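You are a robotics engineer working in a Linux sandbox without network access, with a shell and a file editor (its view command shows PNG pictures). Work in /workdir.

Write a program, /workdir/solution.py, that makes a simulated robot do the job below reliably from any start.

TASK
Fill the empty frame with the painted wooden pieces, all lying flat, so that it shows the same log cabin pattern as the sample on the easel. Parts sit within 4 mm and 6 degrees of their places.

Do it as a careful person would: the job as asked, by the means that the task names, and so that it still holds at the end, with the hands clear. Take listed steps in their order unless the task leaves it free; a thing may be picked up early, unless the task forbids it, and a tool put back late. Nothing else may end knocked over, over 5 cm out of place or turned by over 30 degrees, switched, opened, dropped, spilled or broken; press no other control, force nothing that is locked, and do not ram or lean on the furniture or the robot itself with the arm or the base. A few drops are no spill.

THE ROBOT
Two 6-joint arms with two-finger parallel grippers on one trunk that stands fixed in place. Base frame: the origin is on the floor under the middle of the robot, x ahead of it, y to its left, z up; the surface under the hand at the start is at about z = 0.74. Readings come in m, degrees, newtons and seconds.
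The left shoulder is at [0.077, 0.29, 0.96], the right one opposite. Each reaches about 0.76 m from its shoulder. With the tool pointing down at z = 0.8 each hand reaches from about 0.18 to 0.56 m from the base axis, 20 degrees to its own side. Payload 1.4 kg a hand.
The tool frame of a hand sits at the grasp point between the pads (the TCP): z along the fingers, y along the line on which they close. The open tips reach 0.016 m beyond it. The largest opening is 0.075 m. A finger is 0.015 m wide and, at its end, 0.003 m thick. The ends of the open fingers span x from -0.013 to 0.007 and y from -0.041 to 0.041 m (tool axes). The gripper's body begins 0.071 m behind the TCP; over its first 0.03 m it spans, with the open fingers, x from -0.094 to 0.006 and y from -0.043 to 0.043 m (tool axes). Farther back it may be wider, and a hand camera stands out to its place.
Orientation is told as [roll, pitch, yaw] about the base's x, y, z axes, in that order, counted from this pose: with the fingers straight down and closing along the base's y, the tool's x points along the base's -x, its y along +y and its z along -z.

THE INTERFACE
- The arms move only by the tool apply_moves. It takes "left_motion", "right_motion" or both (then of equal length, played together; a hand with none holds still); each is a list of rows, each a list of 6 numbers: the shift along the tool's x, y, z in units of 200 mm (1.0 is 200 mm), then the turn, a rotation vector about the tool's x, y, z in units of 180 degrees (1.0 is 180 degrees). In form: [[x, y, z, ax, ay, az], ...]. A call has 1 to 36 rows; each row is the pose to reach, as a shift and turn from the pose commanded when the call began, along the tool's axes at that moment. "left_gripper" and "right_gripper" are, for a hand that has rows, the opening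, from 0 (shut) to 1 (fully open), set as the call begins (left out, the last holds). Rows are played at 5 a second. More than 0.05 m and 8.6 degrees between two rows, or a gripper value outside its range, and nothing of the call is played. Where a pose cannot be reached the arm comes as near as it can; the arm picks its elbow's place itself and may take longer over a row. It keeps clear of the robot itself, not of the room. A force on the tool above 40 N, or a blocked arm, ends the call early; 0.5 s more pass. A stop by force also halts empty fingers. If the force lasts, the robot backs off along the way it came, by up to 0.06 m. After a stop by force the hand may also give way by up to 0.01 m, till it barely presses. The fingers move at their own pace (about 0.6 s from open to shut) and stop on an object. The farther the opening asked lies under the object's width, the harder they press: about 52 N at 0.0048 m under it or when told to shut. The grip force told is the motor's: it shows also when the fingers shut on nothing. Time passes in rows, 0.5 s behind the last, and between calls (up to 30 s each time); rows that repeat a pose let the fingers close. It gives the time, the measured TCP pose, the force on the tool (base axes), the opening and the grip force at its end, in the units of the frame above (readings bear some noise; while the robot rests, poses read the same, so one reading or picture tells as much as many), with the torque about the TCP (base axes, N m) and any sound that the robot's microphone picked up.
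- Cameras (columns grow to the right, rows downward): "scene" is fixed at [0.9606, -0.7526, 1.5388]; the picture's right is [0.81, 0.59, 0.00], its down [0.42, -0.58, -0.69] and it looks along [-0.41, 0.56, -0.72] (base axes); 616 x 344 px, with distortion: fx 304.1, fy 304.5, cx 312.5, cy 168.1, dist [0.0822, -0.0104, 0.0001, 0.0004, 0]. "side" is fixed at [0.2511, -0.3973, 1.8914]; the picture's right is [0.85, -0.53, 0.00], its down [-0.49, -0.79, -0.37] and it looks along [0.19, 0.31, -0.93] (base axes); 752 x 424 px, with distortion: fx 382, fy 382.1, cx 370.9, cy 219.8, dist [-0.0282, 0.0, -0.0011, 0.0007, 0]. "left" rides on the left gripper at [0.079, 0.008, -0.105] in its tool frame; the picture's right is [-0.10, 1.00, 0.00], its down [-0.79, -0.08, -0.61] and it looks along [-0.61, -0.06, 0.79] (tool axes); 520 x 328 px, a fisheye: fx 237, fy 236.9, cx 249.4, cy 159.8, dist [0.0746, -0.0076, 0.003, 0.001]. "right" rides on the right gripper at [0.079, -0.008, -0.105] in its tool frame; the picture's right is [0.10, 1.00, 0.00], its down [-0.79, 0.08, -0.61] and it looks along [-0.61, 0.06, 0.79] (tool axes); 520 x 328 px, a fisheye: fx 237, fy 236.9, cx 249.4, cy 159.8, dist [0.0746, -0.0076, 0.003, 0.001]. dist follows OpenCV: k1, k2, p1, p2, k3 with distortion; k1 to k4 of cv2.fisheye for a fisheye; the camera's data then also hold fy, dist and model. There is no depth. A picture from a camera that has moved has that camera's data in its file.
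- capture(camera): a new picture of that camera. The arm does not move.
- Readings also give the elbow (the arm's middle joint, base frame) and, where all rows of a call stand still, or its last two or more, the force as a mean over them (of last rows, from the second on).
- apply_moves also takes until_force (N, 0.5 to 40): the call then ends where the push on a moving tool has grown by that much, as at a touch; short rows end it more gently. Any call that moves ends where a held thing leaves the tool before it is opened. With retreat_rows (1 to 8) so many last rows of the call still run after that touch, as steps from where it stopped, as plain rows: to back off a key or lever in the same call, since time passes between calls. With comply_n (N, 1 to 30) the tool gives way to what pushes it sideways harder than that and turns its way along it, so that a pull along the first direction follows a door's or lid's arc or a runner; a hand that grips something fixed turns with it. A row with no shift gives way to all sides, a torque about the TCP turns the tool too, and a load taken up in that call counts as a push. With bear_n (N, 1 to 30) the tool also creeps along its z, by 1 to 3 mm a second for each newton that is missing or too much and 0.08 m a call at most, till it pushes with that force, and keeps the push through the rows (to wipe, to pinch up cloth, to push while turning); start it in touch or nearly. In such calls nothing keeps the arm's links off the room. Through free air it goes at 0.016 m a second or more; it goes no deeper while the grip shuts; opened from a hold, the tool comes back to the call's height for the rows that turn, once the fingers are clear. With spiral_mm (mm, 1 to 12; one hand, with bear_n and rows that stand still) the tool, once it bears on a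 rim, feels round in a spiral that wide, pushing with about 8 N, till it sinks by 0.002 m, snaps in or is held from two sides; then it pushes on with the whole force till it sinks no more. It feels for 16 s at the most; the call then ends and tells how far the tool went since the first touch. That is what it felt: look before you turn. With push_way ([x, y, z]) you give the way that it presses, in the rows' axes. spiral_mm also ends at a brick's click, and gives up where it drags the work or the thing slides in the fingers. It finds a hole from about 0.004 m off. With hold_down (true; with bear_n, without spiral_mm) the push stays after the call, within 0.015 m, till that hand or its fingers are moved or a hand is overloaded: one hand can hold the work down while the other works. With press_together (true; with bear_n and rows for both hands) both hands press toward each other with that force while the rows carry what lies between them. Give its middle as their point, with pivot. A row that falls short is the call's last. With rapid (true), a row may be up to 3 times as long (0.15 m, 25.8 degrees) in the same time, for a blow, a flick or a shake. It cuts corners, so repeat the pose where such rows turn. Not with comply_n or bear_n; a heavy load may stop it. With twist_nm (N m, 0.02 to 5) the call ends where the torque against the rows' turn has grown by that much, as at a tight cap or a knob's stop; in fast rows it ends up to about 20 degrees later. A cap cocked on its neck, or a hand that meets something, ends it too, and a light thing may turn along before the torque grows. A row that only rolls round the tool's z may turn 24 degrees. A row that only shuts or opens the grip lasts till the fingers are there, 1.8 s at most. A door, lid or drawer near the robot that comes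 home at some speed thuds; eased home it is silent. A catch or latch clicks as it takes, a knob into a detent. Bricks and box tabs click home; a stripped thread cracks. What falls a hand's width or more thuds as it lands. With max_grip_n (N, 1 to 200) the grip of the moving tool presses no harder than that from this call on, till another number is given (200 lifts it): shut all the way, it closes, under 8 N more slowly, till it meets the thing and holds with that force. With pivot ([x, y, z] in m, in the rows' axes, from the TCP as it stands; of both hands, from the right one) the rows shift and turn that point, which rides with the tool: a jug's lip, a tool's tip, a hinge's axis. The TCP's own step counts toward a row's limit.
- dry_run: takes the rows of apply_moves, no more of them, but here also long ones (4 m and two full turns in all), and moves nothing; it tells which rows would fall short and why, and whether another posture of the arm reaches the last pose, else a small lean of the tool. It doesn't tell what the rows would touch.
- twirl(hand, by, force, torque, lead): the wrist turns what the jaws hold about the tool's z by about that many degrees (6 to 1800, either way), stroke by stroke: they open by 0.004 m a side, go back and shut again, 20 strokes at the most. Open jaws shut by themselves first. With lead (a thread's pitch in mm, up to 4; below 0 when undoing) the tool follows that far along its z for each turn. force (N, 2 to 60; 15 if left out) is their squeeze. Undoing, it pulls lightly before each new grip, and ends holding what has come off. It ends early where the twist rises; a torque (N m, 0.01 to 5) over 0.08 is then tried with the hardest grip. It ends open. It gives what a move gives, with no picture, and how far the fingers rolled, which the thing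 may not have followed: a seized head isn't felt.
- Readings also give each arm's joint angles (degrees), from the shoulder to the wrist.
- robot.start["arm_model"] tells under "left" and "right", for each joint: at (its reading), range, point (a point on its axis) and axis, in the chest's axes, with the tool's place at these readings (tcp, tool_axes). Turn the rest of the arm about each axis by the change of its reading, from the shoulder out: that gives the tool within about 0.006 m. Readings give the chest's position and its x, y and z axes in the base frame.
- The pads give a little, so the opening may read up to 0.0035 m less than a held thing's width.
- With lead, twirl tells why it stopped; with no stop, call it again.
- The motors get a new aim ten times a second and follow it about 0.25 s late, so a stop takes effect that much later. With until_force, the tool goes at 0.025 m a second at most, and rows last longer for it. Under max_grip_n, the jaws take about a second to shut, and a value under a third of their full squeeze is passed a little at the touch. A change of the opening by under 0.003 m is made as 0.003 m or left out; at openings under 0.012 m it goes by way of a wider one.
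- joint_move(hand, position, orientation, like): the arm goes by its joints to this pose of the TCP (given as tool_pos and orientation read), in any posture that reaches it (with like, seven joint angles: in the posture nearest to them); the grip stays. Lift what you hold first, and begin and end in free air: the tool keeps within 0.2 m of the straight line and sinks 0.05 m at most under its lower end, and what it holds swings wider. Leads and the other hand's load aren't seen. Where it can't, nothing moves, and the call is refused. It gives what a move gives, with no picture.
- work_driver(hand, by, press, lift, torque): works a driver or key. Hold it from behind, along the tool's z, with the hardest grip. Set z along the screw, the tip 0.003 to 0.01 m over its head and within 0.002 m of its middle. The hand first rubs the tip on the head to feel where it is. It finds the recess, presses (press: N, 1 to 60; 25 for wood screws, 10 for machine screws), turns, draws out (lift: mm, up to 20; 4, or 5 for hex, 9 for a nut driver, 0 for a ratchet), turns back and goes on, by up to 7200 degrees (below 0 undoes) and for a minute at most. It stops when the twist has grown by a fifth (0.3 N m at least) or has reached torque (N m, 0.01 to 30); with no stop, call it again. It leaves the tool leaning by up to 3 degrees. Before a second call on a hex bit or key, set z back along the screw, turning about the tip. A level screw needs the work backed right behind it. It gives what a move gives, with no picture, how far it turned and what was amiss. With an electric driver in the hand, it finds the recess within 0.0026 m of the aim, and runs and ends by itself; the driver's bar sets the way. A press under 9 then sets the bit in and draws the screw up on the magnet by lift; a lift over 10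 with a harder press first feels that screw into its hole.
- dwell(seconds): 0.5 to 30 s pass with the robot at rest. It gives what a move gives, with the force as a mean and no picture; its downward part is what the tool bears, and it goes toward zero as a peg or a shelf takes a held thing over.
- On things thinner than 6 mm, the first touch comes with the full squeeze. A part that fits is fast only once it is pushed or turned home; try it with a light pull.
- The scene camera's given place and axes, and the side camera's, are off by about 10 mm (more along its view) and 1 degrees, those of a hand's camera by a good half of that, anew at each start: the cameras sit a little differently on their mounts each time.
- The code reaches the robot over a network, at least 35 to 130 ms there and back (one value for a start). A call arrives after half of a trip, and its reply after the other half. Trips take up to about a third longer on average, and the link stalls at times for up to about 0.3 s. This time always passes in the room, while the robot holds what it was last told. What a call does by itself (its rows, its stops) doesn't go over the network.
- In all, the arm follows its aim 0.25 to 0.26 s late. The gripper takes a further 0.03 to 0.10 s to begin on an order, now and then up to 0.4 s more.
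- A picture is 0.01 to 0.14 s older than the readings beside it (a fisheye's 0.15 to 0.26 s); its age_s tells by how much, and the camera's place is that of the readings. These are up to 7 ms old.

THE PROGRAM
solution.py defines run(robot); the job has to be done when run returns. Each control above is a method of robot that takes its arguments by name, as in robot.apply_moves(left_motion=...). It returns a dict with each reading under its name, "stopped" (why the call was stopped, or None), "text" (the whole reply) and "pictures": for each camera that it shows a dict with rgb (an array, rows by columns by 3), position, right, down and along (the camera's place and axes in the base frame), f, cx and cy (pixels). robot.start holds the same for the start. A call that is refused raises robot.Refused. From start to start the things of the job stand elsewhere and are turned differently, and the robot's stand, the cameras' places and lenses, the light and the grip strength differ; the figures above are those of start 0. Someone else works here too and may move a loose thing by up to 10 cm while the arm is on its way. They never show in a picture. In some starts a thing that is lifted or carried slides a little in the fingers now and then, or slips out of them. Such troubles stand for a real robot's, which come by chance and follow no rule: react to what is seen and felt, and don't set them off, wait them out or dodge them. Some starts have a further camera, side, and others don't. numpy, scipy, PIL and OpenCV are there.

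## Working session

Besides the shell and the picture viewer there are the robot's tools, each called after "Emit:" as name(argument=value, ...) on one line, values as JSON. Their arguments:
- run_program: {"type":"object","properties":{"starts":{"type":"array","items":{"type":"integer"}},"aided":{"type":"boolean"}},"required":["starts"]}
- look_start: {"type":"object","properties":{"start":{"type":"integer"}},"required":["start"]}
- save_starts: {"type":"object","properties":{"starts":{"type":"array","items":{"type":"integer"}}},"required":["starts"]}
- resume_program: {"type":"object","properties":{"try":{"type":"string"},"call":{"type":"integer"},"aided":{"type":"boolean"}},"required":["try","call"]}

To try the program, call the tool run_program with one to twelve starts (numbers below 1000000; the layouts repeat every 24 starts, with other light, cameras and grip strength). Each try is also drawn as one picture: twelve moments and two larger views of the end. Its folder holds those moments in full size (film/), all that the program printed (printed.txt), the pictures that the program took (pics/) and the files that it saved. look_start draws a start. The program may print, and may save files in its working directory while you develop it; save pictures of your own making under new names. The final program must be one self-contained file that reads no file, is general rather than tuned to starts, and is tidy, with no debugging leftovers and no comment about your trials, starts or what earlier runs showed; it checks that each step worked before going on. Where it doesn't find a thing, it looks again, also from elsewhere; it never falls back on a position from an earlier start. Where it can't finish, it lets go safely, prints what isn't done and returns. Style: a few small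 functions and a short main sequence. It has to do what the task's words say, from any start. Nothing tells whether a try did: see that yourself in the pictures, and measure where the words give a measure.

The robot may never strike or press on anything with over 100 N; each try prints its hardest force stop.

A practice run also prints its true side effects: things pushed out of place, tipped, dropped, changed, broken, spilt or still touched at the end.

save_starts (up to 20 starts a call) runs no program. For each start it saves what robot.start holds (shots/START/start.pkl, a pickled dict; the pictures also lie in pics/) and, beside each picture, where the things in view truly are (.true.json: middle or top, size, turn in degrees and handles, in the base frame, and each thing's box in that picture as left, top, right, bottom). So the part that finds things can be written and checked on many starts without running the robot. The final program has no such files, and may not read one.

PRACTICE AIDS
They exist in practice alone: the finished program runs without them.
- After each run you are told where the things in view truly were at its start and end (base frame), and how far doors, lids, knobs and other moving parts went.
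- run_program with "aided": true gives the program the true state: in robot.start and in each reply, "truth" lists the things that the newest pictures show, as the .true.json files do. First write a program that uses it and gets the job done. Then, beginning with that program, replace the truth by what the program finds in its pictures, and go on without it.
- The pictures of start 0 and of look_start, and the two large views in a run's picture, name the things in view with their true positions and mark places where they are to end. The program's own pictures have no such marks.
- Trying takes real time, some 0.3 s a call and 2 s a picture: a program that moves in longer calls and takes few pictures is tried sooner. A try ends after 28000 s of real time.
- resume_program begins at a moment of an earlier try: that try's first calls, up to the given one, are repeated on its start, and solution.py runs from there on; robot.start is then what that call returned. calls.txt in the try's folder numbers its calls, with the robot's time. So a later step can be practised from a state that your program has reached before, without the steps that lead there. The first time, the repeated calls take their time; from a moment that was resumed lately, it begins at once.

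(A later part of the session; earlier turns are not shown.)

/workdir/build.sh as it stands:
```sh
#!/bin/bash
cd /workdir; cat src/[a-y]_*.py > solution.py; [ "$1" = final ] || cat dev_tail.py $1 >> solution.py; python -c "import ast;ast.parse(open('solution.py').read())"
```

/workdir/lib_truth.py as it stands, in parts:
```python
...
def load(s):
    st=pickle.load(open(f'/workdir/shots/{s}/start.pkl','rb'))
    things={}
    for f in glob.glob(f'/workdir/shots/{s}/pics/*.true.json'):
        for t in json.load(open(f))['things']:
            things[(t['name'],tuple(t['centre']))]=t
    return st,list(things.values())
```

```bash
cd /workdir && cat src/f_survey.py src/g_plan.py
```

```text
# ---------------------------------------------------------------- the first survey

# Bearing, radius, height, tilt, lean and turn of the tool.
STATIONS = [(-55, 0.25, 0.96, -10, 0, 0), (-35, 0.4, 0.92, 0, 15, -40), (15, 0.35, 1.0, 10, 0, -100),
            (25, 0.4, 0.96, 10, 0, -75), (0, 0.35, 0.96, 20, -20, -20), (-10, 0.25, 0.94, -10, 0, 0),
            (45, 0.33, 0.93, 0, 0, 0), (20, 0.35, 0.96, 20, 20, 20), (-5, 0.3, 1.0, 10, -15, 40),
            (-5, 0.4, 1.0, 30, 0, 75), (-35, 0.35, 1.0, 10, 0, 100)]
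PARKED = (-60, 0.28, 0.98, 0, 0, 0)
TABLE_TINT = np.array([1.0, 0.72, 0.46])
CELL = 3 * MM
CELLS = grid(np.arange(-0.1, 1.0, CELL), np.arange(-1.0, 0.9, CELL))
MAP_SHAPE = len(np.arange(-0.1, 1.0, CELL)), -1


def balance_colours(arm, views):
    """Scale the camera's channels so that the table gets its usual tint."""
    pixels = np.concatenate([view.rgb[:200:4, 100:420:4].reshape(-1, 3) for view in views]).astype(float)
    warmth = pixels[:, 0] - pixels[:, 2]
    arm.balance = np.float32(TABLE_TINT / np.median(pixels[warmth > 0.6 * np.percentile(warmth, 97)], axis=0))


def calibrate_fingers(world, arm, views):
    found, prior = fingertip_pixels(views), world.state.copy()
    for _ in range(3):
        R, p = arm.mount(arm.error + np.r_[np.zeros((1, 24)), 1e-6 * np.eye(24)])
        pixels = views[0].pixels((fingertips(views[0].opening) - p[:, None]) @ R).reshape(25, 4)
        jacobian = np.zeros((4, len(prior)))
        jacobian[:, arm.index] = (pixels[1:] - pixels[0]).T / 1e-6
        cov = world.correct(prior, world.cov, jacobian, found.ravel() - pixels[0], np.ones(4))
    world.cov = cov


def calibrate_roughly(world, views):
    """Adjust the arms until patches of the same paint coincide between the pictures."""
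    blobs = [[(paint, pixels) for paint in range(DARK) if paint != WHITE for pixels in view.patches(paint)] for view in views]
    centres = [np.array([pixels.mean(0) for _, pixels in found]).reshape(-1, 2) for found in blobs]
    source, colour = np.array([(n, colour) for n, found in enumerate(blobs) for colour, _ in found]).T
    first, second = np.nonzero((colour[:, None] == colour) & (source[:, None] < source))
    prior = world.state.copy()
    for scale in np.geomspace(0.06, 0.005, 16):
        errors = world.state[:48] + np.r_[np.zeros((1, 48)), 1e-6 * np.eye(48)]
        spots = np.concatenate([view.on_plane(pixels, TABLE + 0.6 * STRIP, errors[:, view.arm.index])
                                for view, pixels in zip(views, centres)], axis=1)[..., :2]
        near = norm(spots[0] - np.array([views[n].arm.base[:2] for n in source])) < 0.85
        gaps = spots[:, first] - spots[:, second]
        weight = near[first] * near[second] / (1 + (norm(gaps[0]) / scale) ** 2) ** 2 / scale**2
        jacobian = np.zeros((2 * len(first), len(prior)))
        jacobian[:, :48] = (gaps[1:] - gaps[0]).reshape(48, -1).T / 1e-6
        world.correct(prior, world.cov, jacobian, -gaps[0].ravel(), np.repeat(weight, 2))


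def paint_map(views, height):
    """For each cell of a level plane, the share of the pictures that show each label there."""
    votes = np.zeros((len(CELLS), HIDDEN + 1), np.float32)
    points = np.c_[CELLS, np.full(len(CELLS), height)]
    for view in views:
        way = view.arm.camera(view.q)[1] - points
        weight = (way[:, 2] / norm(way)) ** 2 / norm(way)
        cells = np.flatnonzero(weight > 0.2)
        votes[cells, view.at(view.project(points[cells]))] += weight[cells]
    return (votes[:, :HIDDEN] / (votes[:, :HIDDEN].sum(1, keepdims=True) + 0.2)).reshape(*MAP_SHAPE, HIDDEN)


def find_table(shares):
    """Distance of each cell from the table's edge."""
    bare = cv2.morphologyEx(np.uint8(shares[..., OTHER] > 0.6), cv2.MORPH_OPEN, np.ones((7, 7)))
    _, patches, stats, _ = cv2.connectedComponentsWithStats(bare)
    hull = cv2.convexHull(cv2.findNonZero(np.uint8(patches == 1 + stats[1:, 4].argmax())))
    return CELL * cv2.distanceTransform(cv2.fillConvexPoly(0 * bare, hull, 1), cv2.DIST_L2, 3)


def find_sample(world, views):
    """Pose of the sample on its easel, from the rings of paint round its red square."""
    marks = [(piece.slot[0] + slot_half(piece) * step * np.eye(2)[piece.slot[1]], piece.paint)
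             for piece in world.pieces for step in (-0.7, 0, 0.7)]
    points, colours = np.array([[*xy, 0] for xy, _ in marks]), np.array([colour for _, colour in marks])

    def score(poses):
        R = rot(2, poses[:, 3]) @ rot(1, -poses[:, 4])
        spots = poses[:, None, :3] + points @ R.transpose(0, 2, 1)
        return np.mean([view.at(view.project(spots)) == colours for view in views], axis=(0, 2))

    guesses = []
    for view in views:
        count, _, stats, centres = cv2.connectedComponentsWithStats(np.uint8(view.labels == 0))
        for spot in view.on_plane(centres[1:][stats[1:, 4] > 40], TABLE + 0.108):
            guesses += [[*spot, yaw, 59 * DEG] for yaw in np.arange(-80, 81, 20) * DEG]
    if not guesses:
        return None
    guesses = np.array(guesses)
    pose, fit = best_of(score, guesses[score(guesses).argmax()], np.array([0.01, 0.01, 0.01, 0.15, 0.05]), world.rng, 80, 7)
    return pose if fit > 0.05 else None


def find_frame(world, shares, facing):
    """The frame is a dark square with table all round it."""
    dark, cells = shares[..., DARK] - shares[..., OTHER], np.arange(-45, 46) * CELL
    best = -np.inf
    for yaw in facing + np.arange(-45, 45, 3) * DEG:
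        extent = abs(grid(cells, cells) @ rot(2, yaw)[:2, :2]).max(1).reshape(91, 91)
        inside, ring = extent < FRAME_OUT, abs(extent - FRAME_OUT - 0.01) < 0.01
        response = cv2.filter2D(dark, -1, np.float32(inside / inside.sum() - ring / ring.sum())) * (world.table > 0.05)
        if response.max() > best:
            best, pose = response.max(), (rot(2, yaw), np.r_[CELLS[response.argmax()], TABLE + FRAME_HEIGHT / 2])
    if best > 1:
        world.put(world.frame, pose, LYING)
    return best > 1


def rectangle(points):
    """Centre, yaw, length and width of the least rectangle round some points of the table."""
    centre, size, angle = cv2.minAreaRect(np.float32(points[:, :2] / MM))
    return np.r_[np.array(centre) * MM, (angle + 90 * (size[1] > size[0])) * DEG, max(size) * MM, min(size) * MM]


def find_pieces(world, shares):
    """Share out the patches of each paint among the pieces by their sizes."""
    for paint in {piece.paint for piece in world.pieces}:
        count, patches = cv2.connectedComponents(np.uint8((shares[..., paint] > 0.5) & (world.table > 0)))
        found = np.array([rectangle(CELLS[patches.ravel() == n]) for n in range(1, count)]).reshape(-1, 5)
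        pieces = [piece for piece in world.pieces if piece.paint == paint]
        misfit = np.array([norm((found[:, 3:] - 2 * piece.half[:2]) * [1, 0.7]) for piece in pieces])
        for row, column in zip(*linear_sum_assignment(np.minimum(misfit, 22 * MM) ** 2)):
            if misfit[row, column] < 22 * MM:
                world.put(pieces[row], (rot(2, found[column, 2]), np.r_[found[column, :2], TABLE + STRIP / 2]), LYING)


def easel_boxes(sample):
    """The leaning board, and the ledge that it stands on."""
    level, foot = rot(2, sample[3]), np.r_[sample[:2], TABLE]
    board = level @ rot(1, -sample[4])
    return [(board, sample[:3] + board @ [0.015, 0, -0.015], np.array([0.135, 0.112, 0.022])),
            (level, foot + level @ [0.01, 0, 0], np.array([0.085, 0.112, 0.025]))]


def table_margin(world, points):
    """How far points are inside the table's edge."""
    cells = np.clip((points[..., :2] - CELLS[0]) / CELL, 0, np.array(world.table.shape) - 1).astype(int)
    return world.table[cells[..., 0], cells[..., 1]]


def fit_to_patch(world, view, piece, pixels):
    """Lay a piece over a patch of its paint, flat on the table or propped up; gives how well that fits, and the pose."""
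    trials = []
    for lift, play in ((0, LYING), (6 * MM, LOOSE), (13 * MM, LOOSE), (22 * MM, LOOSE)):
        x, y, yaw, length, _ = rectangle(view.on_plane(pixels, TABLE + STRIP + lift))
        if -14 * MM < length - 2 * piece.half[0] < 30 * MM and not any(trial[0] > 1.65 for trial in trials):
            world.put(piece, (rot(2, yaw), np.array([x, y, TABLE + STRIP / 2 + lift])), play)
            world.state[piece.index], score = world.guess(view, piece, world.state[piece.index], 1.5 * play)
            world.align_alone(view, [piece], (5, 3, 2))
            world.try_poses(view, piece, world.moved_along(piece, SLIDES[:2]), 0.04)
            pose = world.pose(piece)
            propped = world.clearance(carried(pose, outline(piece)), boxes=world.boxes([piece])) < 4 * MM
            likely = 0.12 if lift == 0 else 0.0 if propped else -0.3
            trials.append(((piece.fit + max(score, 0)) * (piece.shown > 7) + likely, pose, play))
    piece.known = False
    return max(trials, key=lambda trial: trial[0], default=(0, None, None))


def discover(world, view, piece):
    """Look for a piece among the patches of its paint, telling it from others of that paint."""
    rivals = [other for other in world.pieces if other.paint == piece.paint and other.parent is None]
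    before = {other: (world.pose(other), other.known, other.play) for other in rivals}
    labels = world.labels_without(view, [other for other in world.seated() if other.paint == piece.paint])
    state, cov, found = world.state.copy(), world.cov.copy(), {}
    for other in rivals:
        other.known = False
    for pixels in view.patches(piece.paint, labels):
        spot = view.on_plane(pixels.mean(0)[None], TABLE + STRIP)
        if (table_margin(world, spot) > 0 and norm(spot - view.arm.camera(view.q)[1]) < 0.5
                and world.clearance(spot[None] + 0.03 * Z, boxes=world.easel) > 0):
            *trial, winner = max(((*fit_to_patch(world, view, other, pixels), other) for other in rivals), key=lambda t: t[0])
            elsewhere = before[winner][1] and winner is not piece and norm(before[winner][0][1] - spot) > 0.03
            if trial[0] > found.get(winner, [1.45 if elsewhere else 1.05])[0]:
                found[winner] = trial
    world.state[:], world.cov = state, cov
    for other in rivals:
        pose, other.known, other.play = before[other]
        if other in found and not (other.known and norm(pose[1] - found[other][1][1]) < 6 * MM):
            world.put(other, *found[other][1:])
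        other.seen = other in found
    for other, (_, pose, _) in found.items():
        if piece not in found and piece.known and norm(before[piece][0][1] - pose[1]) < 0.02:
            world.put(piece, before[other][0], LYING)
            piece.known = before[other][1]
    return piece.seen


def make_map(world, views):
    """Calibrate both arms on the survey's pictures and find the things; tells whether sample and frame were found."""
    for arm in world.arms:
        own = [view for view in views if view.arm is arm]
        balance_colours(arm, own)
        calibrate_fingers(world, arm, own)
        for view in own:
            view.label()
    calibrate_roughly(world, views)
    world.table = find_table(paint_map(views, TABLE))
    world.sample = find_sample(world, views)
    if world.sample is None:
        return False
    world.easel = easel_boxes(world.sample)
    for view in views:
        view.labels = world.labels_without(view, [])
    shares = paint_map(views, TABLE + 0.9 * STRIP)
    if not find_frame(world, shares, world.sample[3]):
        return False
    find_pieces(world, shares)
    cov = world.cov.copy()
    for _ in range(2):
        world.cov = cov.copy()
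        for view in views:
            world.absorb(view)
    for piece in world.pieces:
        for view in views:
            if not piece.known:
                discover(world, view, piece)
    return True


# ---------------------------------------------------------------- planning

ORDER = [16, 13, 12, 9, 8, 5, 4, 1, 0, 2, 3, 6, 7, 10, 11, 14, 15]
SLACK = FRAME_IN - 5 * STRIP
DEPTH, STANDOFF = 9 * MM, 5 * MM
SHORTS = np.arange(0, 140, 10) * MM


def room(world, poses, opening, without=(), held=None):
    """How far the hand, and what it holds, stays from the table and the things at each pose."""
    points = np.r_[body_points(), finger_points(opening)]
    if held is not None:
        points = np.r_[points, carried(world.local(held), outline(held)) @ DOWN]
    spots, margins = carried(poses, points), 4 * MM * (np.arange(len(points)) < len(body_points()))
    above = (spots[..., 2] - margins).min(-1) - TABLE
    return np.minimum(world.clearance(spots, margins, world.boxes([*without, held])), above)


def room_above(world, pose, opening, without=()):
    """The least room on the way down to a pose."""
    return room(world, shifted(pose, np.array([[0], [0.025], [0.05], [0.08]]) * Z), opening, without).min()


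def spread(world, pose):
    """The widest opening that the fingers have room for at a pose."""
    return next((opening for opening in (WIDEST, 0.05) if room(world, pose, opening) > 8 * MM), 0.028)


def strain(arm, poses):
    """Cost of working at these poses: it grows near the joints' limits and past failures, and is infinite beyond the limits."""
    q = arm.joints(*poses)
    leeway = np.minimum(arm.leeway(q), arm.leeway(arm.joints(*shifted(poses, 0.015 * Z))))
    cost = np.maximum(1 - leeway / (20 * DEG), 0) ** 2 + 2.5 * arm.stretch(q) ** 2
    cost = cost + sum(2 * np.exp(-(norm(q - failure) / (15 * DEG)) ** 2) for failure in arm.failures)
    return np.where(leeway > 0, cost, np.inf)


def lowest(R, opening):
    """Height of the fingertips' lowest corner over the TCP."""
    return (R[..., 2, :] @ finger_sections(0.0)[:, 0].reshape(-1, 3).T).min(-1) - abs(R[..., 2, 1]) * opening / 2


def grip_cost(piece, grip):
    """A grip should be upright and central, with the piece's end in the camera's sight."""
    R, p = grip
    tips, back = p + 0.012 * R[..., 2], -R[..., 0] * [1, 1, 0]
    unseen = (tips * back).sum(-1) / norm(back) + piece.half[0] > 0.074
    return (norm(tips[..., :2]) / 0.08) ** 2 + (R[..., 2, 0] / np.sin(27 * DEG)) ** 2 + 0.5 * unseen


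def grasps(piece, deep=False):
    """Ways to pinch a piece, by its upper half or deep and leaning: the tool's poses in its axes, the openings and the costs."""
    length, width = piece.half[:2]
    if deep:
        choices = np.linspace(-1, 1, 7) * (length - 7 * MM), np.arange(-20, 51, 10) * DEG, np.array([-22, -12, 0, 12, 22]) * DEG
    else:
        choices = np.arange(9 * MM - length, length - 8 * MM, 9 * MM), np.arange(-20, 31, 10) * DEG, [0]
    along, tilt, roll = grid(*choices).T
    R, opening = rot(0, roll) @ rot(1, -tilt) @ DOWN, (2 * width + 10 * MM) / np.cos(roll)
    tips = 3 * MM - STRIP / 2 if deep else STRIP / 2 - DEPTH
    p = np.c_[along - 0.012 * R[:, 0, 2], -0.016 * R[:, 1, 2], tips - lowest(R, opening)]
    cost = grip_cost(piece, (R, p)) + abs(roll) / (5 * DEG)
    return (R, p), opening, np.where(opening * abs(np.sin(roll)) < 11.5 * MM, cost, np.inf)


def slot_pose(piece):
    """A piece's place in the frame's axes, packed tight into the far left corner."""
    return rot(2, piece.slot[1] * np.pi / 2), np.r_[piece.slot[0] + SLACK, FLOOR + STRIP / 2]


def placings(world, arm, piece, grips):
    """For each grip the cost of the best way to lay the piece, its flip and how far short of its place."""
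    R, p = slot_pose(piece)
    shorts = SHORTS[(SHORTS == 0) | (p[0] - slot_half(piece)[0] - SHORTS > 0.02 - FRAME_IN)]
    flip, short = grid(range(len(piece.flips)), shorts).T
    spots = R @ piece.flips[flip.astype(int)], p + 0.014 * Z - short[:, None] * X
    poses = chain(world.pose(world.frame), spots, (grips[0][:, None], grips[1][:, None]))
    cost = strain(arm, poses) + 3 * (short > 0) + short / 0.03
    fine = np.isfinite(cost)
    cost[fine] += np.where(world.clearance(carried(pick_of(poses, fine), body_points()), boxes=world.easel) < 6 * MM, np.inf, 0)
    best = cost.argmin(1)
    return cost.min(1), piece.flips[flip[best].astype(int)], short[best]


def laying_costs(world, piece):
    """For each arm and grasp the cost of laying the piece; infinite where it is much worse than need be."""
    grips, _, cost = grasps(piece)
    costs = np.array([cost + placings(world, arm, piece, grips)[0] for arm in world.arms])
    return np.where(costs < costs.min() + 1.8, costs, np.inf)


def plan_pick(world, piece):
    """The best arm, grip and opening: straight for the frame if possible, else for a first move."""
    pose, onward = world.pose(piece), laying_costs(world, piece)
    for deep in (False, True):
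        grips, opening, cost = grasps(piece, deep)
        options = []
        for arm, laying in zip(world.arms, onward):
            for flip in piece.flips:
                turned = chain((flip, np.zeros(3)), grips)
                total = strain(arm, chain(pose, turned)) + (cost if deep else np.minimum(laying, cost / 4 + onward.min() + 2))
                options += [(total[n], arm, pick_of(turned, n), opening[n]) for n in np.flatnonzero(np.isfinite(total))]
        least, best = np.inf, None
        for total, arm, grip, width in sorted(options, key=lambda option: option[0]):
            if total < least:
                gap = room_above(world, chain(pose, grip), width, [piece])
                total += max(0.006 - gap, 0) / 0.003
                if gap > 1 * MM and total < least:
                    least, best = total, (arm, grip, width)
        if best:
            return best
    return None


def plan_rest(world, arm, piece, grip):
    """A free spot to put the piece down on, from where it can be taken to the frame."""
    x, y, yaw = grid(np.arange(0.24, 0.62, 0.03), np.arange(-0.6, 0.61, 0.03), np.arange(0, 360, 30) * DEG).T
    spots = rot(2, yaw), np.c_[x, y, np.full(len(x), TABLE + STRIP / 2)]
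    cost = strain(arm, chain(spots, grip)) + norm(spots[1][:, :2] - [0.36, 0])
    cost[table_margin(world, spots[1]) < piece.half[0] + 0.03] = np.inf
    spots, cost = pick_of(spots, np.isfinite(cost)), cost[np.isfinite(cost)]
    axis = spots[1][:, None] + np.linspace(-1, 1, 9)[:, None] * piece.half[0] * spots[0][:, None, :, 0]
    gap = world.clearance(axis, piece.half[1], world.boxes([piece]))
    cost += np.where(gap > 0.012, np.maximum(0.035 - gap, 0) / 0.01, np.inf)
    spots, cost = pick_of(spots, np.isfinite(cost)), cost[np.isfinite(cost)]
    grips, onward = grasps(piece)[0], np.full(len(cost), 20.0)
    for other, laying in zip(world.arms, laying_costs(world, piece)):
        for n in np.argsort(laying)[:8]:
            for flip in piece.flips:
                onward = np.minimum(onward, laying[n] + strain(other, chain(spots, (flip, np.zeros(3)), pick_of(grips, n))))
    for n in np.argsort(cost + onward)[:50]:
        if room_above(world, shifted(chain(pick_of(spots, n), grip), 8 * MM * Z), 0.045, [piece]) > 4 * MM:
            return pick_of(spots, n)
    return None


def leaning(arm, spot, lean, yaw):
    """Tool axes that are turned by the yaw, then leant to reach out toward the spot."""
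    bearing = np.arctan2(*(spot - arm.base)[1::-1])
    return rot(2, bearing) @ rot(1, -lean) @ rot(2, yaw - bearing) @ DOWN


def plan_push(world, piece, spot, way, distance):
    """An arm, a pose of its shut fingers (in the piece's axes) just short of a spot on the piece's side, and their stroke."""
    points, bottom = finger_points(0.0), world.pose(piece)[1][2] - STRIP / 2
    lean, turn, height = grid(np.array([0, 12, 24, 34, 44, 52, 60]) * DEG, np.arange(0, 360, 45) * DEG, np.array([5, 9, 13.5]) * MM).T
    options = []
    for arm in world.arms:
        R = leaning(arm, spot, lean, np.arctan2(way[1], way[0]) + turn)
        fingers = points @ R.transpose(0, 2, 1)
        rise = height - lowest(R, 0.0)
        ahead = np.where(fingers[..., 2] + rise[:, None] < STRIP + 1 * MM, fingers @ way, -1)
        front = ahead > ahead.max(1, keepdims=True) - 1 * MM
        p = spot - (fingers * front[..., None]).sum(1) / front.sum(1, keepdims=True)
        p[:, 2] = bottom + rise
        start, end = (R, p - STANDOFF * way), (R, p + distance * way)
        cost = strain(arm, start) + strain(arm, end) + lean / (40 * DEG) + height / 0.02 + 0.6 * abs(np.sin(2 * turn))
        for n in np.flatnonzero(np.isfinite(cost)):
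            gap = min(room_above(world, pick_of(start, n), 0.0), room_above(world, pick_of(end, n), 0.0, [piece]))
            if gap > 1.5 * MM:
                options.append((cost[n] + max(0.004 - gap, 0) / 0.002, arm, pick_of(start, n)))
    if not options:
        return None
    _, arm, start = min(options, key=lambda option: option[0])
    return arm, chain(invert(world.pose(piece)), start), (STANDOFF + distance) * way


def shoves(piece):
    """Pushes on a piece's sides, in its axes: spot, way, distance and the pose that friction lets the piece end in."""
    length, width = piece.half[:2]
    sides = [(along * (length - 7 * MM) * X + side * width * Y, -side * Y) for along, side in grid(np.linspace(-1, 1, 5), [-1, 1])]
    sides += [(side * length * X, -side * X) for side in (-1, 1)]
    spot, way = np.array([(spot, rot(2, skew) @ way) for spot, way in sides for skew in (-0.4, 0, 0.4)]).transpose(1, 0, 2)
    turn, stages = np.zeros(len(spot)), []
    for distance in np.arange(1, 7) * 0.01:
        lever = apply(rot(2, turn), spot)
        turn = turn + 0.01 * np.cross(lever, way)[:, 2] / (norm(lever) ** 2 + (0.8 * length) ** 2)
        stages.append((spot, way, np.full(len(spot), distance), turn))
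    spot, way, distance, turn = (np.concatenate(column) for column in zip(*stages[1::2]))
    return spot, way, distance, (rot(2, turn), spot + distance[:, None] * way - apply(rot(2, turn), spot))


def plan_shove(world, piece):
    """A push that brings a piece that cannot be pinched nearer, or into the open, and its outcome."""
    pose, (spot, way, distance, outcome) = world.pose(piece), shoves(piece)
    ends, (grips, _, grip_costs) = chain(pose, outcome), grasps(piece, deep=True)
    pinch = [(strain(arm, chain(pick_of(ends, np.s_[:, None]), (flip, np.zeros(3)), grips)) + grip_costs).min(1)
             for arm in world.arms for flip in piece.flips]
    away = np.min([norm((ends[1] - arm.base)[:, :2]) for arm in world.arms], axis=0)
    rims = carried(ends, outline(piece) + 4 * MM * Z)
    fixed = world.boxes([other for other in world.pieces if other.parent is None])
    cost = np.minimum(np.min(pinch, axis=0), 10) / 2 + np.maximum(away - 0.5, 0) / 0.015 + 10 * (outcome[0][:, 0, 0] < 0.8)
    cost += np.maximum(0.015 - world.clearance(rims, boxes=world.boxes([piece])), 0) / 0.004
    cost += 20 * (world.clearance(rims, boxes=fixed) < 0) + 20 * (table_margin(world, rims).min(1) < 0.01)
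    for n in np.argsort(cost)[:60]:
        plan = plan_push(world, piece, carried(pose, spot)[n], pose[0] @ way[n], distance[n])
        if plan:
            return *plan, pick_of(outcome, n)
    return None


def gaps_of(world, piece):
    """How far each end of a piece is from its place, and the piece's axes, both in the frame's axes."""
    (R, p), (turn, place) = chain(invert(world.pose(world.frame)), world.pose(piece)), slot_pose(piece)
    R = max((R @ flip for flip in piece.flips), key=lambda R: R[:, 0] @ turn[:, 0])
    return place - p + np.outer([-1, 1], (turn - R)[:, 0]) * piece.half[0], R


def plan_nudge(world, piece, extra):
    """A push that brings a piece in the frame toward its place, or down from what it rests on, and its outcome."""
    gaps, R = gaps_of(world, piece)
    along, across = piece.slot[1], 1 - piece.slot[1]
    downhill = R[:2, 2] * slot_half(piece)
    needs = np.maximum(gaps[:, :2], 0) if piece.play is LYING else gaps[:, :2] + downhill * (abs(downhill) > 1.5 * MM)
    lengthwise, sign = needs[:, along].mean(), np.sign(max(needs[:, across], key=abs))
    sideways = np.maximum(sign * needs[:, across], 0)
    if sideways.max() > min(abs(lengthwise), 3 * MM + 0.1 * abs(lengthwise)):
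        share = 0.6 * np.clip(np.diff(sideways)[0] / (0.25 * sideways.sum() + 2 * MM), -1, 1)
        axis, need = across, np.interp(share, [-1, 1], sideways)
        offset = share * piece.half[0] * R[:, 0] - sign * piece.half[1] * R[:, 1] * np.sign(R[across, 1])
    else:
        axis, need, sign = along, abs(lengthwise), 1 if lengthwise >= 0 else -1
        offset = -sign * piece.half[0] * R[:, 0]
    turn, pose = world.pose(world.frame)[0], world.pose(piece)
    way, distance = sign * turn[:, axis], min(need + extra, 0.04)
    plan = plan_push(world, piece, pose[1] + turn @ offset, way, distance)
    return plan and (*plan, (np.eye(3), min(need, distance) * way @ pose[0]))


def plan_view(world, spot, distance):
    """An arm and a pose from which its camera looks steeply at a spot, and otherwise than the last time."""
    yaw, tilt, extra = grid(np.arange(0, 360, 20) * DEG, np.arange(-45, 31, 15) * DEG, [0, 0.06, 0.14]).T
    R = rot(2, yaw) @ rot(1, -tilt) @ DOWN
    sight, last = R @ [-0.4, 0, 0.917], (spot - world.eye) / norm(spot - world.eye)
    options = []
    for arm in world.arms:
        poses = R, spot - (distance + extra)[:, None] * sight - R @ arm.given_mount[1]
        cost = strain(arm, poses) + 4 * (1 + sight[:, 2]) + extra / 0.1 + 4 * np.maximum(0.55 - norm(sight - last), 0)
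        cost += 0.3 * abs(arm.joints(*poses) - arm.q).max(1) + 5 * (room(world, poses, WIDEST) < 0.02)
        options.append((cost.min(), arm, pick_of(poses, cost.argmin())))
    cost, *best = min(options, key=lambda option: option[0])
    return best if np.isfinite(cost) else None
```

```bash
cd /workdir && cat src/h_act.py; cat ev.sh lg.sh mk.sh ed.py
```

```text
# ---------------------------------------------------------------- looking and moving about

def held_by(world, arm):
    return next((piece for piece in world.pieces if piece.parent is arm), None)


def snapshot(world, arm):
    """A picture that is taken once the arm has stopped swaying."""
    for _ in range(3):
        time.sleep(0.3 + 2 * arm.stretch(arm.q))
        view = View(world.robot.capture(camera=arm.side)["pictures"][arm.side], arm)
        sway, arm.q = norm(forward(view.q)[1] - forward(arm.q)[1]), view.q
        if sway < 2 * MM:
            break
    return view


def look(world, arm, piece=None):
    """Take in a picture; a piece that is wanted but not where it should show is sought in all of it."""
    view, held = snapshot(world, arm), held_by(world, arm)
    if held:
        world.stir(held, 0.3 * HELD)
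    world.absorb(view, piece or held)
    if piece and piece.seen:
        world.check_length(view, piece)
    elif piece:
        if piece.shown > 4:
            world.lose(piece)
        if not piece.known:
            discover(world, view, piece)
    return view


def swing(world, arm, goal):
    """Go through free air to these joint angles, by a detour if something is in the way; an empty hand opens."""
    options, held = [], held_by(world, arm)
    opening = arm.opening if held else min(spread(world, arm.tool(q)) for q in (arm.q, goal))
    for rise, pull in ((0, 0), (0.04, 0.03), (0.08, 0.1), (0.14, 0.18)):
        stops = [arm.q, goal]
        for q in (arm.q, goal) if rise else ():
            R, p = arm.tool(q)
            outward = (p - arm.base) * [1, 1, 0]
            stops.insert(-1, arm.joints(R, p + rise * Z - min(pull, norm(outward) - 0.25) * outward / norm(outward)))
        path = np.concatenate([np.linspace(first, second, 14) for first, second in zip(stops, stops[1:])])
        gaps = room(world, arm.tool(path), opening, held=held)
        options.append((min(gaps.min() - min(gaps[0], gaps[-1], 0.02), -3 * MM), -rise, stops))
    return arm.play([*max(options, key=lambda option: option[:2])[2][1:], goal], None if held else opening)


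def park(world, arm):
    if not arm.parked:
        swing(world, arm, arm.station(*PARKED))
    arm.parked = True


def travel(world, arm, goal):
    """Bring one arm to these joint angles, with the other standing aside; tells whether it got there."""
    park(world, world.arms[arm is world.arms[0]])
    if arm.parked:
        arm.jump(arm.station(*PARKED))
    arm.parked = False
    return swing(world, arm, goal)


def hover(world, arm, pose):
    """Go above a pose, high enough for the camera to look down on what lies there."""
    height = max(0.055, TABLE + 0.13 - chain(pose, arm.given_mount)[1][2])
    return travel(world, arm, arm.joints(*shifted(pose, height * Z)))


def come_clear(world, arm):
    arm.rise(0.03, spread(world, shifted(arm.tool(), 0.03 * Z)))


def inspect(world, spot, distance, piece=None):
    """Look at a spot from a new side; gives the picture, if there was a way to."""
    plan = plan_view(world, spot, distance)
    if plan and travel(world, plan[0], plan[0].joints(*plan[1])):
        return look(world, plan[0], piece)
    return None


def find(world, piece):
    """Seek a lost piece where it was last, then all over the table."""
    for distance in (0.2, 0.28, 0.24) if piece.play is not None else ():
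        if not piece.known:
            inspect(world, np.r_[world.pose(piece)[1][:2], TABLE], distance, piece)
    for arm in world.arms:
        for station in STATIONS:
            if not piece.known and travel(world, arm, arm.station(*station)):
                look(world, arm, piece)
    return piece.known


def find_frame_again(world):
    """Seek the frame round its last place until a picture bears it out."""
    views = []
    for distance in (0.24, 0.32, 0.3, 0.34, 0.28, 0.32):
        view = inspect(world, world.pose(world.frame)[1], distance)
        if view and world.frame.seen and world.frame.fit > 0.68:
            return True
        if view:
            view.labels = world.labels_without(view, [])
            views.append(view)
        if len(views) > 1:
            find_frame(world, paint_map(views, TABLE + FRAME_HEIGHT), world.state[world.frame.index[5]])
    return False


def survey(robot):
    """Look over the table with both hands, from other sides again if the sample or the frame is not found."""
    for aside in (0, 12, -12):
        world, views = World(robot), []
        for arm in world.arms:
            arm.jump(arm.station(*PARKED))
        for arm in world.arms:
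            for bearing, *station in STATIONS:
                arm.jump(arm.station(bearing + aside, *station))
                views.append(snapshot(world, arm))
            arm.jump(arm.station(*PARKED))
        if make_map(world, views):
            return world
    return None


# ---------------------------------------------------------------- handling the pieces

def holds(arm, piece):
    return abs(arm.opening - 2 * piece.half[1]) < 8 * MM


def carrying(world, arm, piece):
    """Whether the piece is still in the fingers; if not, the hand comes clear and it counts as lost."""
    if piece.parent is arm and holds(arm, piece):
        return True
    world.lose(piece)
    come_clear(world, arm)
    return False


def approach(world, arm, piece, pose, opening):
    """Come down to a pose that is given in the piece's axes; tells whether the piece stayed and the hand got there."""
    planned = world.pose(piece)
    arrived = hover(world, arm, chain(planned, pose))
    for height in (0.018, 0.0):
        if arrived:
            world.stir(piece, 0.4 * piece.play)
            look(world, arm, piece)
            if norm(carried(world.pose(piece), SIGNS * piece.half) - carried(planned, SIGNS * piece.half)).max() > 0.012:
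                arm.rise(0.005 if height else 0.04)
                return False
            goal = shifted(chain(world.pose(piece), pose), height * Z)
            arrived = piece.known and (arm.glide(goal, opening, free=True) if height else arm.reach(goal, opening))
    if not arrived:
        arm.fail(chain(planned, pose))
        arm.rise(0.04)
    return arrived


def pick(world, piece, arm, grip, opening):
    """Pinch the piece and lift it; tells whether it is in the hand."""
    if not approach(world, arm, piece, grip, opening):
        return False
    arm.grip(0.0)
    if holds(arm, piece):
        R, p = chain(invert(world.origin(arm)), world.pose(piece))
        roll, pitch, yaw = angles_of(R)
        lean = [0, pitch] if abs(wrap(yaw, np.pi)) < 1 else [roll, 0]
        squared = euler(np.r_[lean, yaw - wrap(yaw, np.pi / 2)]), p * [1, 0, 1]
        world.put(piece, chain(world.origin(arm), squared), HELD, arm)
        if arm.rise(0.05):
            look(world, arm)
    else:
        arm.fail(arm.tool())
    return carrying(world, arm, piece)


def grip_on(world, piece):
    """The tool's pose in the axes of the piece that it holds."""
    return chain(invert(world.local(piece)), (DOWN, np.zeros(3)))


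def review(world, arm, piece, expected, parent):
    """Come clear of a piece that was just moved, and see where it has got to."""
    world.put(piece, expected, LOOSE, parent)
    come_clear(world, arm)
    look(world, arm, piece)
    if not piece.seen:
        inspect(world, expected[1], 0.2, piece)
    if piece.parent is None:
        world.flatten(piece)


def let_go(world, arm, piece, landing, parent=None):
    arm.grip(2 * piece.half[1] + 9 * MM)
    arm.rise(0.018)
    review(world, arm, piece, landing, parent)


def rest(world, arm, piece, spot):
    """Put the piece down on the table for another grasp."""
    hover(world, arm, chain(spot, grip_on(world, piece)))
    if carrying(world, arm, piece):
        look(world, arm)
        pose = chain(spot, grip_on(world, piece))
        arm.glide(shifted(pose, max(2 * MM, TABLE + 2 * MM - pose[1][2] - lowest(pose[0], 0.03)) * Z))
        let_go(world, arm, piece, spot)


def jostle(world):
    world.stir(world.frame, 0.5 * LYING * [1, 1, 0, 0, 0, 0.5])
    for piece in world.seated():
        world.stir(piece, 0.2 * LYING)


def sliding_height(world, piece, spot):
    """The least lift over a spot in the frame at which the fingers, and the piece short of the spot, clear what is there."""
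    lifts = np.arange(2.5, 16.1, 0.5) * MM
    tools = chain(world.pose(world.frame), shifted(spot, lifts[:, None] * Z), grip_on(world, piece))
    fingers = [finger_points(2 * piece.half[1] + extra) for extra in (0, 9 * MM)]
    clear = world.clearance(carried(tools, np.concatenate(fingers)), boxes=world.boxes([piece])) > 1 * MM
    walled_in = (spot[1][:2] - slot_half(piece)).min() < 0.01 - FRAME_IN
    return max(lifts[clear].min(initial=lifts[-1]), 11 * MM * walled_in)


def seat(world, arm, piece, flip, short):
    """Lower the piece beside its neighbours, slide it against them and let it drop the last bit."""
    turn, place = slot_pose(piece)
    turn, place, first = turn @ flip, place - short * X, not world.seated()

    def tool_for(gaps, lift, pitch=5 * DEG * first):
        return chain(world.pose(world.frame), (rot(1, pitch) @ turn, place - np.r_[gaps, -lift]), grip_on(world, piece))

    # The first piece dips its far end to feel the walls; one that nothing would stop stays a little short.
    slide = 9 * MM if first else sliding_height(world, piece, (turn, place))
    over_far_wall = place[0] + slot_half(piece)[0] > FRAME_IN - STRIP / 2 and slide > 5 * MM and not first
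    apart = np.array([0 if short else 5, 5]) * MM
    against = np.array([0 if short else 4 if over_far_wall else -2.5, 2 if short > 0.03 else -2.5]) * MM
    arrived = hover(world, arm, tool_for(apart, 0.0))
    for lift, move in ((0.024, arm.glide), (slide, arm.reach)):
        if arrived and carrying(world, arm, piece):
            look(world, arm)
            arrived = world.frame.seen and move(tool_for(apart, lift))
    if piece.parent is arm and carrying(world, arm, piece):
        if not arrived:
            if world.frame.seen:
                arm.fail(tool_for(apart, slide))
            arm.rise(0.04)
            return
        arm.glide(tool_for(against, slide), speed=0.015)
        if first:
            arm.glide(tool_for(against, 3 * MM, 0.0), speed=0.015)
        jostle(world)
        let_go(world, arm, piece, chain(world.pose(world.frame), (turn, place - np.r_[np.maximum(against, 0), 0])), world.frame)


def fetch(world, piece, plan):
    """Take the piece to its place, or to a spot from where that can be done."""
    arm, start = plan[0], world.pose(piece)
    if not pick(world, piece, *plan):
        return
    for _ in range(2):
        grip = grip_on(world, piece)
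        cost, flip, short = (column[0] for column in placings(world, arm, piece, pick_of(grip, None)))
        depth = STRIP / 2 - grip[1][2] - lowest(grip[0], STRIP)
        sound = 4 * MM < depth < 12.5 * MM and abs(grip[0][2, 1]) < 0.1 and -grip[0][2, 2] > np.cos(34 * DEG)
        if not (piece.seen and sound and cost + grip_cost(piece, grip) < laying_costs(world, piece).min() + 2.6):
            break
        seat(world, arm, piece, flip, short)
        if piece.parent is not arm:
            return
        if not world.frame.seen:
            find_frame_again(world)
    rest(world, arm, piece, plan_rest(world, arm, piece, grip_on(world, piece)) or start)


def push(world, piece, plan):
    """Push a piece with the shut fingers."""
    arm, start, stroke, outcome = plan
    if approach(world, arm, piece, start, 0.0):
        before, expected = world.pose(piece), chain(world.pose(piece), outcome)
        arm.glide(shifted(chain(before, start), stroke), speed=0.025)
        arm.glide(shifted(arm.tool(), 0.02 * Z - 8 * MM * stroke / norm(stroke)))
        if piece.parent:
            jostle(world)
        review(world, arm, piece, expected, piece.parent)
        if norm(world.pose(piece)[1] - before[1]) < 0.25 * norm(expected[1] - before[1]):
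            arm.fail(chain(before, start))


# ---------------------------------------------------------------- the job

def pushable(world, piece):
    """Whether a piece lies in the frame so that pushes can bring it home."""
    gaps, R = gaps_of(world, piece)
    return (gaps[:, :2].min() > -6 * MM and gaps[:, 1].max() < 0.025 and gaps[:, 2].min() > -0.013
            and R[piece.slot[1], 0] > np.cos(25 * DEG) and abs(slot_pose(piece)[1][0] - gaps[:, 0].mean()) < FRAME_IN)


def examine(world, piece):
    """Look at a piece in the frame from other sides until it is clear whether it lies flat."""
    for round_ in range(3):
        inspect(world, world.pose(piece)[1], 0.19, piece)
        if piece.parent is None or round_ != 1 and world.flatten(piece):
            return
        if round_ == 0:
            world.state[piece.index[2:5]] = FLOOR + STRIP / 2, 0, 0
            world.put(piece, world.pose(piece), LOOSE, world.frame)


def in_place(world, piece, tolerance):
    gaps = gaps_of(world, piece)[0][:, :2]
    return piece.parent is world.frame and piece.play is LYING and -3 * MM < gaps.min() and gaps.max() < tolerance


def lay(world, piece):
    """Work on one piece until it is seen to lie flat in its place."""
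    nudges = misses = 0
    for arm in world.arms:
        arm.failures.clear()
    for _ in range(24):
        if not find(world, piece):
            return False
        if pushable(world, piece):
            if piece.parent is None:
                world.put(piece, world.pose(piece), LOOSE, world.frame)
            if gaps_of(world, piece)[0].max() < 0.012:
                examine(world, piece)
            else:
                world.flatten(piece)
            if piece.parent is None:
                continue
            if piece.seen and in_place(world, piece, min(2.2 + 0.3 * nudges, 3.6) * MM):
                return True
            nudges += 1
            plan = nudges % 8 and pushable(world, piece) and plan_nudge(world, piece, (2 + 0.5 * (nudges % 8)) * MM)
            if plan:
                push(world, piece, plan)
                continue
        nearly_home = pushable(world, piece)
        if piece.parent is world.frame:
            world.put(piece, world.pose(piece), LOOSE)
        if plan := misses % 5 < 4 and plan_pick(world, piece):
            fetch(world, piece, plan)
        elif plan := not nearly_home and plan_shove(world, piece):
            push(world, piece, plan)
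        misses += piece.parent is None
    return False


def audit(world):
    """Look over the filled frame afresh; gives the pieces that are not seen lying flat in their places."""
    sightings = dict.fromkeys(world.pieces, 0)
    for piece in world.seated():
        world.put(piece, world.pose(piece), 0.7 * LOOSE, world.frame)
    for corner in np.array([[1, 1, 0], [-1, -1, 0], [1, -1, 0], [-1, 1, 0]]):
        if inspect(world, carried(world.pose(world.frame), 0.025 * corner), 0.2):
            sightings = {piece: count + piece.seen for piece, count in sightings.items()}
    return [piece for piece in (world.pieces[number] for number in ORDER)
            if not (sightings[piece] and world.flatten(piece) and in_place(world, piece, 4 * MM))]


def run(robot):
    world = survey(robot)
    if world is None:
        print("Not done: the sample or the frame was not found.")
        return
    to_do = [world.pieces[number] for number in ORDER]
    for piece in to_do:
        find(world, piece)
    for _ in range(3):
        if to_do:
            all(lay(world, piece) for piece in to_do)
            to_do = audit(world)
    for arm in world.arms:
        park(world, arm)
    for piece in to_do:
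        print("Not done: the", piece, "is not in its place.")
#!/bin/bash
# compact event log
python3 - "$@" <<'P'
import sys,re,glob
def short(t):
    v=[float(x) for x in re.findall(r'-?\d+\.\d*',t[t.index('gaps'):])]
    if max(v[0],v[1],v[3],v[4])<2.2 and min(v[0],v[1],v[3],v[4])>-2 and max(-v[2],-v[5])<4: return '.'
    return '[%.0f,%.0f;%.0f,%.0f'%(v[0],v[3],v[1],v[4])+(' z%.0f,%.0f r%.0f'%(-v[2],-v[5],v[6]) if max(-v[2],-v[5])>=4 else '')+']'+('f%.1f'%v[7] if v[7]<.5 else '')
runs=[r[14:] for a in sys.argv[1:] for r in sorted(glob.glob('/workdir/runs/'+a+('' if '_' in a else '_*')))]
for run in runs:
    out=[]; cur=''; ex=False
    for l in open(f'/workdir/runs/{run}/log.txt'):
        m=re.match(r'\[c(\d+) l(\d+)\] (.*)',l)
        if not m: continue
        t=m[3].replace(' piece of ','').replace(' mm',''); t=re.sub(r'\s+',' ',t) if not t.startswith('  ') else t
        if t.startswith('lay'): out.append(cur); cur=f'l{m[2]} {t[4:]}:'
        elif t.startswith('pick'): a=t.split(); cur+=f' P{a[1][0]}({a[4]},{a[6]},{a[8]})'.replace('-0,','0,')
        elif t.startswith(' -> pick'): cur+='' if 'True' in t else f'!{m[2]}'
        elif t.startswith('rest'): cur+=' R'
        elif t.startswith('seat'): cur+=' S'+(t.split()[-1] if t.split()[-1]!='0' else '')
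        elif t.startswith('push'): a=t.split(); v=[float(x) for x in re.findall(r'-?\d+\.\d*',t[t.index('['):])]; cur+=f' {"n" if a[3]=="in" else "shove"}{a[2][0]}{a[5]}'+('x%+.0f'%v[0] if abs(v[0])>abs(v[1]) else 'y%+.0f'%v[1])
        elif t.startswith('examine'): ex=True; last=cur[cur.rfind('['):] if cur.endswith(']') else '.'
        elif t.startswith(' -> examine'): ex=False; s=short(t) if 'gaps' in t else '?'; cur+='' if s==last else '>'+s
        elif t.startswith('find_frame'): cur+=f' FRAME@{m[2]}'
        elif t.startswith('find'): cur+=f' find@{m[2]}'
        elif t.startswith('audit'): out.append(cur); cur='audit'
        elif t.startswith(' -> audit'): cur+=t[9:]
        elif t.startswith((' -> seat',' -> push')): cur+=short(t) if 'gaps' in t else '?'
        elif t.startswith(' -> lay'): cur+='' if 'True' in t else ' FAIL'
        elif t.startswith(('STOP','end','Trace','note')) or t.startswith('map') and '[]' not in t: cur+=' {'+t[:90]+'}'
    easy=r'l\d+ \w+: P.\([^)]*\)( R P.\([^)]*\))? S\d*(\.|\[[^]z]*\](>\.|>\[[^]z]*\])?( n.\d+[xy]\+\d+(\.|\[[^]z]*\])(>\.|>\[[^]z]*\])?){0,%d}(?<=\.))'%int(__import__('os').environ.get('N',1))
    print(run,' | '.join(re.sub(r'^(l\d+ \w\w\w)[a-z]*',r'\1',x)[:420] for x in [*out,cur] if x and not re.fullmatch(easy,x)))
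P
#!/bin/bash
awk -F'[l\\]]' -v a=$2 -v b=$3 '{ if ($2>=a && $2<=b) print }' /workdir/runs/$1/log.txt | sed 's/ piece of //; s/  */ /g' | cut -c1-${4:-170}
#!/bin/bash
cd /workdir; ./build.sh; python -c "import off"; (python mock.py 0 1 2 3 4 5 6 7 8 9 10 11 > m1.txt 2>&1 &  python mock.py 12 13 14 15 16 17 18 19 20 21 22 23 > m2.txt 2>&1; wait); cat m1.txt m2.txt | sed -E 's/ (...[0-9]+):RS\b//g; s/ cre162:R?Sn\b//' | cut -c1-300
def sub(f,a,b):
    f=[x for x in __import__('glob').glob('/workdir/src/'+f+'_*.py')][0]
    s=open(f).read(); assert s.count(a)==1,(f,a,s.count(a)); open(f,'w').write(s.replace(a,b))
def fn(f,name,new):
    """replace a whole def"""
    import re
    f=[x for x in __import__('glob').glob('/workdir/src/'+f+'_*.py')][0]
    L=open(f).read().split('\n'); i=[k for k,l in enumerate(L) if re.match(r'\s*def '+name+r'\(',l)]; assert len(i)==1,(name,i); i=i[0]
    ind=len(L[i])-len(L[i].lstrip()); j=i+1
    while j<len(L) and (not L[j].strip() or len(L[j])-len(L[j].lstrip())>ind): j+=1
    while not L[j-1].strip(): j-=1
    if not new:
        while j<len(L) and not L[j].strip(): j+=1
    open(f,'w').write('\n'.join(L[:i]+(new.strip('\n').split('\n') if new else [])+L[j:]))
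```

```bash
cd /workdir && cat mock.py | head -120; cat t11.py; cat lib_truth.py | head -40
```

```text
"""kinematic mock: ideal arm, perfect knowledge"""
from off import *
import types
L=pickle.load(open('layouts.pkl','rb')); EA=pickle.load(open('easels.pkl','rb'))
class Mock:
    class Refused(Exception): pass
    def __init__(s):
        s.start=load(0)[0]; s.pose={}; s.w={'left':.075,'right':.075}; s.t=0; s.worst=0; s.calls=0
    def rep(s):
        r={'stopped':None}
        for h,(R,p) in s.pose.items(): r[h+'_orientation']=angles_of(R@DOWN)/DEG; r[h+'_tool_pos']=p; r[h+'_gripper_width']=s.w[h]
        return r
    def joint_move(s,hand,position,orientation): s.pose[hand]=euler(np.array(orientation)*DEG)@DOWN,np.array(position); s.t+=1.3; return s.rep()
    def apply_moves(s,**k):
        h='left' if 'left_motion' in k else 'right'; rows=np.array(k[h+'_motion']); assert len(rows)<=36
        a=np.r_[np.zeros((1,6)),rows]; Rr=Rotation.from_rotvec(a[:,3:]*np.pi)
        assert norm(np.diff(a[:,:3],axis=0)).max()*.2<.05 and (Rr[:-1].inv()*Rr[1:]).magnitude().max()<8.6*DEG
        s.pose[h]=chain(s.pose[h],(Rr[-1].as_matrix(),rows[-1,:3]*.2)); s.t+=.2*len(rows)+.6; s.calls+=1
        if h+'_gripper' in k: s.w[h]=k[h+'_gripper']*.075 or s.shut
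        return s.rep()
def setup(s):
    rb=Mock(); w=World(rb); e=EA[s]; w.sample=np.array(e); w.easel=easel_boxes(w.sample)
    w.table=np.full((len(np.arange(-0.1,1.0,CELL)),len(np.arange(-1.0,.9,CELL))),.3)
    for t in L[s]:
        if t['name']=='empty':
            yaw=e[3]+wrap(t['yaw']-e[3],np.pi/2); w.put(w.frame,(rot(2,yaw),np.r_[t['xy'],TABLE+.007]),LYING)
        else:
            b=min((p for p in w.pieces if COLOURS[p.colour]==t['name'] and not p.known),key=lambda p:abs(2*p.half[0]-t['L']))
            w.put(b,(rot(2,t['yaw']),np.r_[t['xy'],TABLE+.009]),LYING)
    for a in w.arms: a.friction*=0; a.sag*=0; a.jump(a.station(*PARKED))
    return rb,w
m.discover=lambda *a:True
def fake_look(w,arm,piece=None):
    w.robot.t+=2.3
    for b in w.bodies: b.seen=True; b.fit=1
    return True
m.look=fake_look
ev=[]
def tr(name):
    f=getattr(m,name)
    def g(w,*a,**k):
        p=[x for x in a if isinstance(x,Body)][0]; w.robot.shut=2*p.half[1]-.002
        if name=='pick' and (abs(a[2][0][1,2])>.05 or abs(a[2][0][0,2])>.55): ev.append('~%.0f/%.0f'%(np.arcsin(a[2][0][0,2])/DEG,np.arcsin(a[2][0][1,2])/DEG))
        if name=='push' and not p.parent: ev.append('(%.0f)'%(np.arccos(-a[1][1][0][2,2])/DEG))
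        r=f(w,*a,**k); ev.append({'pick':'','rest':'R','seat':'S','push':'n' if p.parent else 'd'}[name]+('!' if r is False else '')+(str(round(a[3]/MM)) if name=='seat' and a[3] else '')); return r
    setattr(m,name,g)
for n in ('pick','rest','seat','push'):
    if hasattr(m,n): tr(n)
_play=Arm.play
def play(a,aims,opening=None):
    if len(aims)<=4 and abs(aims[-1]-a.aim).max()>.2:
        st=np.array([a.aim,*aims]); path=np.concatenate([np.linspace(x,y,14) for x,y in zip(st,st[1:])])
        g=room(W[0],a.tool(path),opening or .018,held=held_by(W[0],a)).min()
        if g<.004: ev.append('<%.0f>'%(g/MM))
    return _play(a,aims,opening)
Arm.play=play; W=[0]
if __name__=='__main__':
  for s in map(int,sys.argv[1:]) if sys.argv[1:] else range(24):
    rb,w=setup(s); W[0]=w; out=[]; t=time.process_time()
    for n in ORDER:
        p=w.pieces[n]; ev.clear(); ok=m.lay(w,p); e=''.join(ev)
        if e!='S': out.append(f"{COLOURS[p.colour][:3]}{2*p.half[0]/MM:.0f}:{e}"+('' if ok else ' FAIL'))
        if not ok: w.put(p,chain(w.pose(w.frame),slot_pose(p)),LYING,w.frame)
    print(s,'t%.0f cpu%.0f'%(rb.t,time.process_time()-t),' '.join(out))
from mock import *
import mock
np.set_printoptions(precision=3,suppress=True)
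rb,w=setup(int(sys.argv[1])); W[0]=w
pl=Arm.play
def play(a,aims,opening=None):
    if len(aims)<=4 and abs(aims[-1]-a.aim).max()>.2:
        st=np.array([a.aim,*aims]); path=np.concatenate([np.linspace(x,y,14) for x,y in zip(st,st[1:])])
        g=room(w,a.tool(path),WIDEST,held=held_by(w,a))
        if g.min()<0:
            print(a.side,held_by(w,a),(g/MM).round()); k=g.argmin(); R,p=a.tool(path[k]); print(p,R[:,2],R[:,0],(st/DEG).round())
            pts=carried((R,p),np.r_[body_points(),finger_points(WIDEST)])
            for n,b in enumerate(w.boxes()):
                d=box_distance((pts-b[1])@b[0],b[2])
                if d.min()<.004: print(' box',n,d.min(),d.argmin(),len(body_points()))
    return pl(a,aims,opening)
Arm.play=play
for n in ORDER: m.lay(w,w.pieces[n])
import json,pickle,glob,numpy as np
def load(s):
    st=pickle.load(open(f'/workdir/shots/{s}/start.pkl','rb'))
    things={}
    for f in glob.glob(f'/workdir/shots/{s}/pics/*.true.json'):
        for t in json.load(open(f))['things']:
            things[(t['name'],tuple(t['centre']))]=t
    return st,list(things.values())
```

```bash
cd /workdir && export OMP_NUM_THREADS=1 OPENBLAS_NUM_THREADS=1 && python - <<'E'
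import pickle,numpy as np
L=pickle.load(open('layouts.pkl','rb'))
for s in range(24):
    out=[]
    for t in L[s]:
        if t['name']=='empty': continue
        d=np.array([np.cos(t['yaw']),np.sin(t['yaw'])])*t['L']/2
        x=min(t['xy'][0]-d[0],t['xy'][0]+d[0])
        if x<0.19: out.append((t['name'],round(t['L']*1000),round(x,3),round(t['xy'][1],2)))
    print(s,out)
E
python t11.py 23 | head -20; sed -n 1,30p t12.py
```

```text
0 []
1 []
2 []
3 []
4 []
5 []
6 []
7 [('yellow', 90, np.float64(0.175), np.float64(-0.02))]
8 []
9 []
10 []
11 []
12 [('yellow', 72, np.float64(0.179), np.float64(0.16))]
13 []
14 []
15 [('blue', 108, np.float64(0.125), np.float64(-0.67)), ('pink', 108, np.float64(0.056), np.float64(-0.48)), ('pink', 126, np.float64(0.18), np.float64(-0.81)), ('purple', 144, np.float64(0.164), np.float64(-0.56)), ('cream', 162, np.float64(0.18), np.float64(-0.5))]
16 []
17 []
18 []
19 [('blue', 108, np.float64(0.188), np.float64(-0.28))]
20 []
21 []
22 []
23 [('cream', 162, np.float64(0.187), np.float64(-0.43)), ('teal', 180, np.float64(0.158), np.float64(-0.03))]
right teal piece of 180 mm [-10.  -6.  -0.   7.  14.  22.  31.  40.  50.  52.  53.  53.  54.  55.  55.  55.  55.  55.  55.  55.  55.  55.  55.  55.  55.  55.  55.  55.]
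[ 0.232 -0.024  0.816] [-0.173  0.012 -0.985] [-0.982  0.07   0.174] [[ 48.  32. 105.  49.  -8.  52.]
 [ 49.  53.  68.  70.   2. -10.]
 [ 49.  53.  68.  70.   2. -10.]]
from dv import *
run=sys.argv[1]; ims=[]
for n in map(int,sys.argv[2:]):
    w,v=get(run,n); sc=1.5
    im=cv2.resize((255*(v.rgb[:,:,::-1]/255.)**0.45).astype(np.uint8),None,fx=sc,fy=sc,interpolation=cv2.INTER_CUBIC)
    C=STAND[0]+SIGNS*STAND[1]
    for i in range(8):
        for j in range(i):
            if (SIGNS[i]!=SIGNS[j]).sum()==1:
                for u in v.project(np.linspace(C[i],C[j],120)): cv2.circle(im,tuple(int(x) for x in (u+.5)*sc),1,(0,255,0) if SIGNS[i][2]+SIGNS[j][2]>0 else (0,0,255),-1)
    print(n,v.arm.camera(v.q)[1],v.arm.tool(v.q)[1],'read',forward(v.q)[1]+v.arm.base,v.q/DEG, w.pose(w.pieces[9])[1],v.arm.error[12:15])
    ims.append(im)
tile(ims,2)
```

```bash
cd /workdir && cp -r src src_bak_ctx7 && ./build.sh
```

```text
(no output)
```

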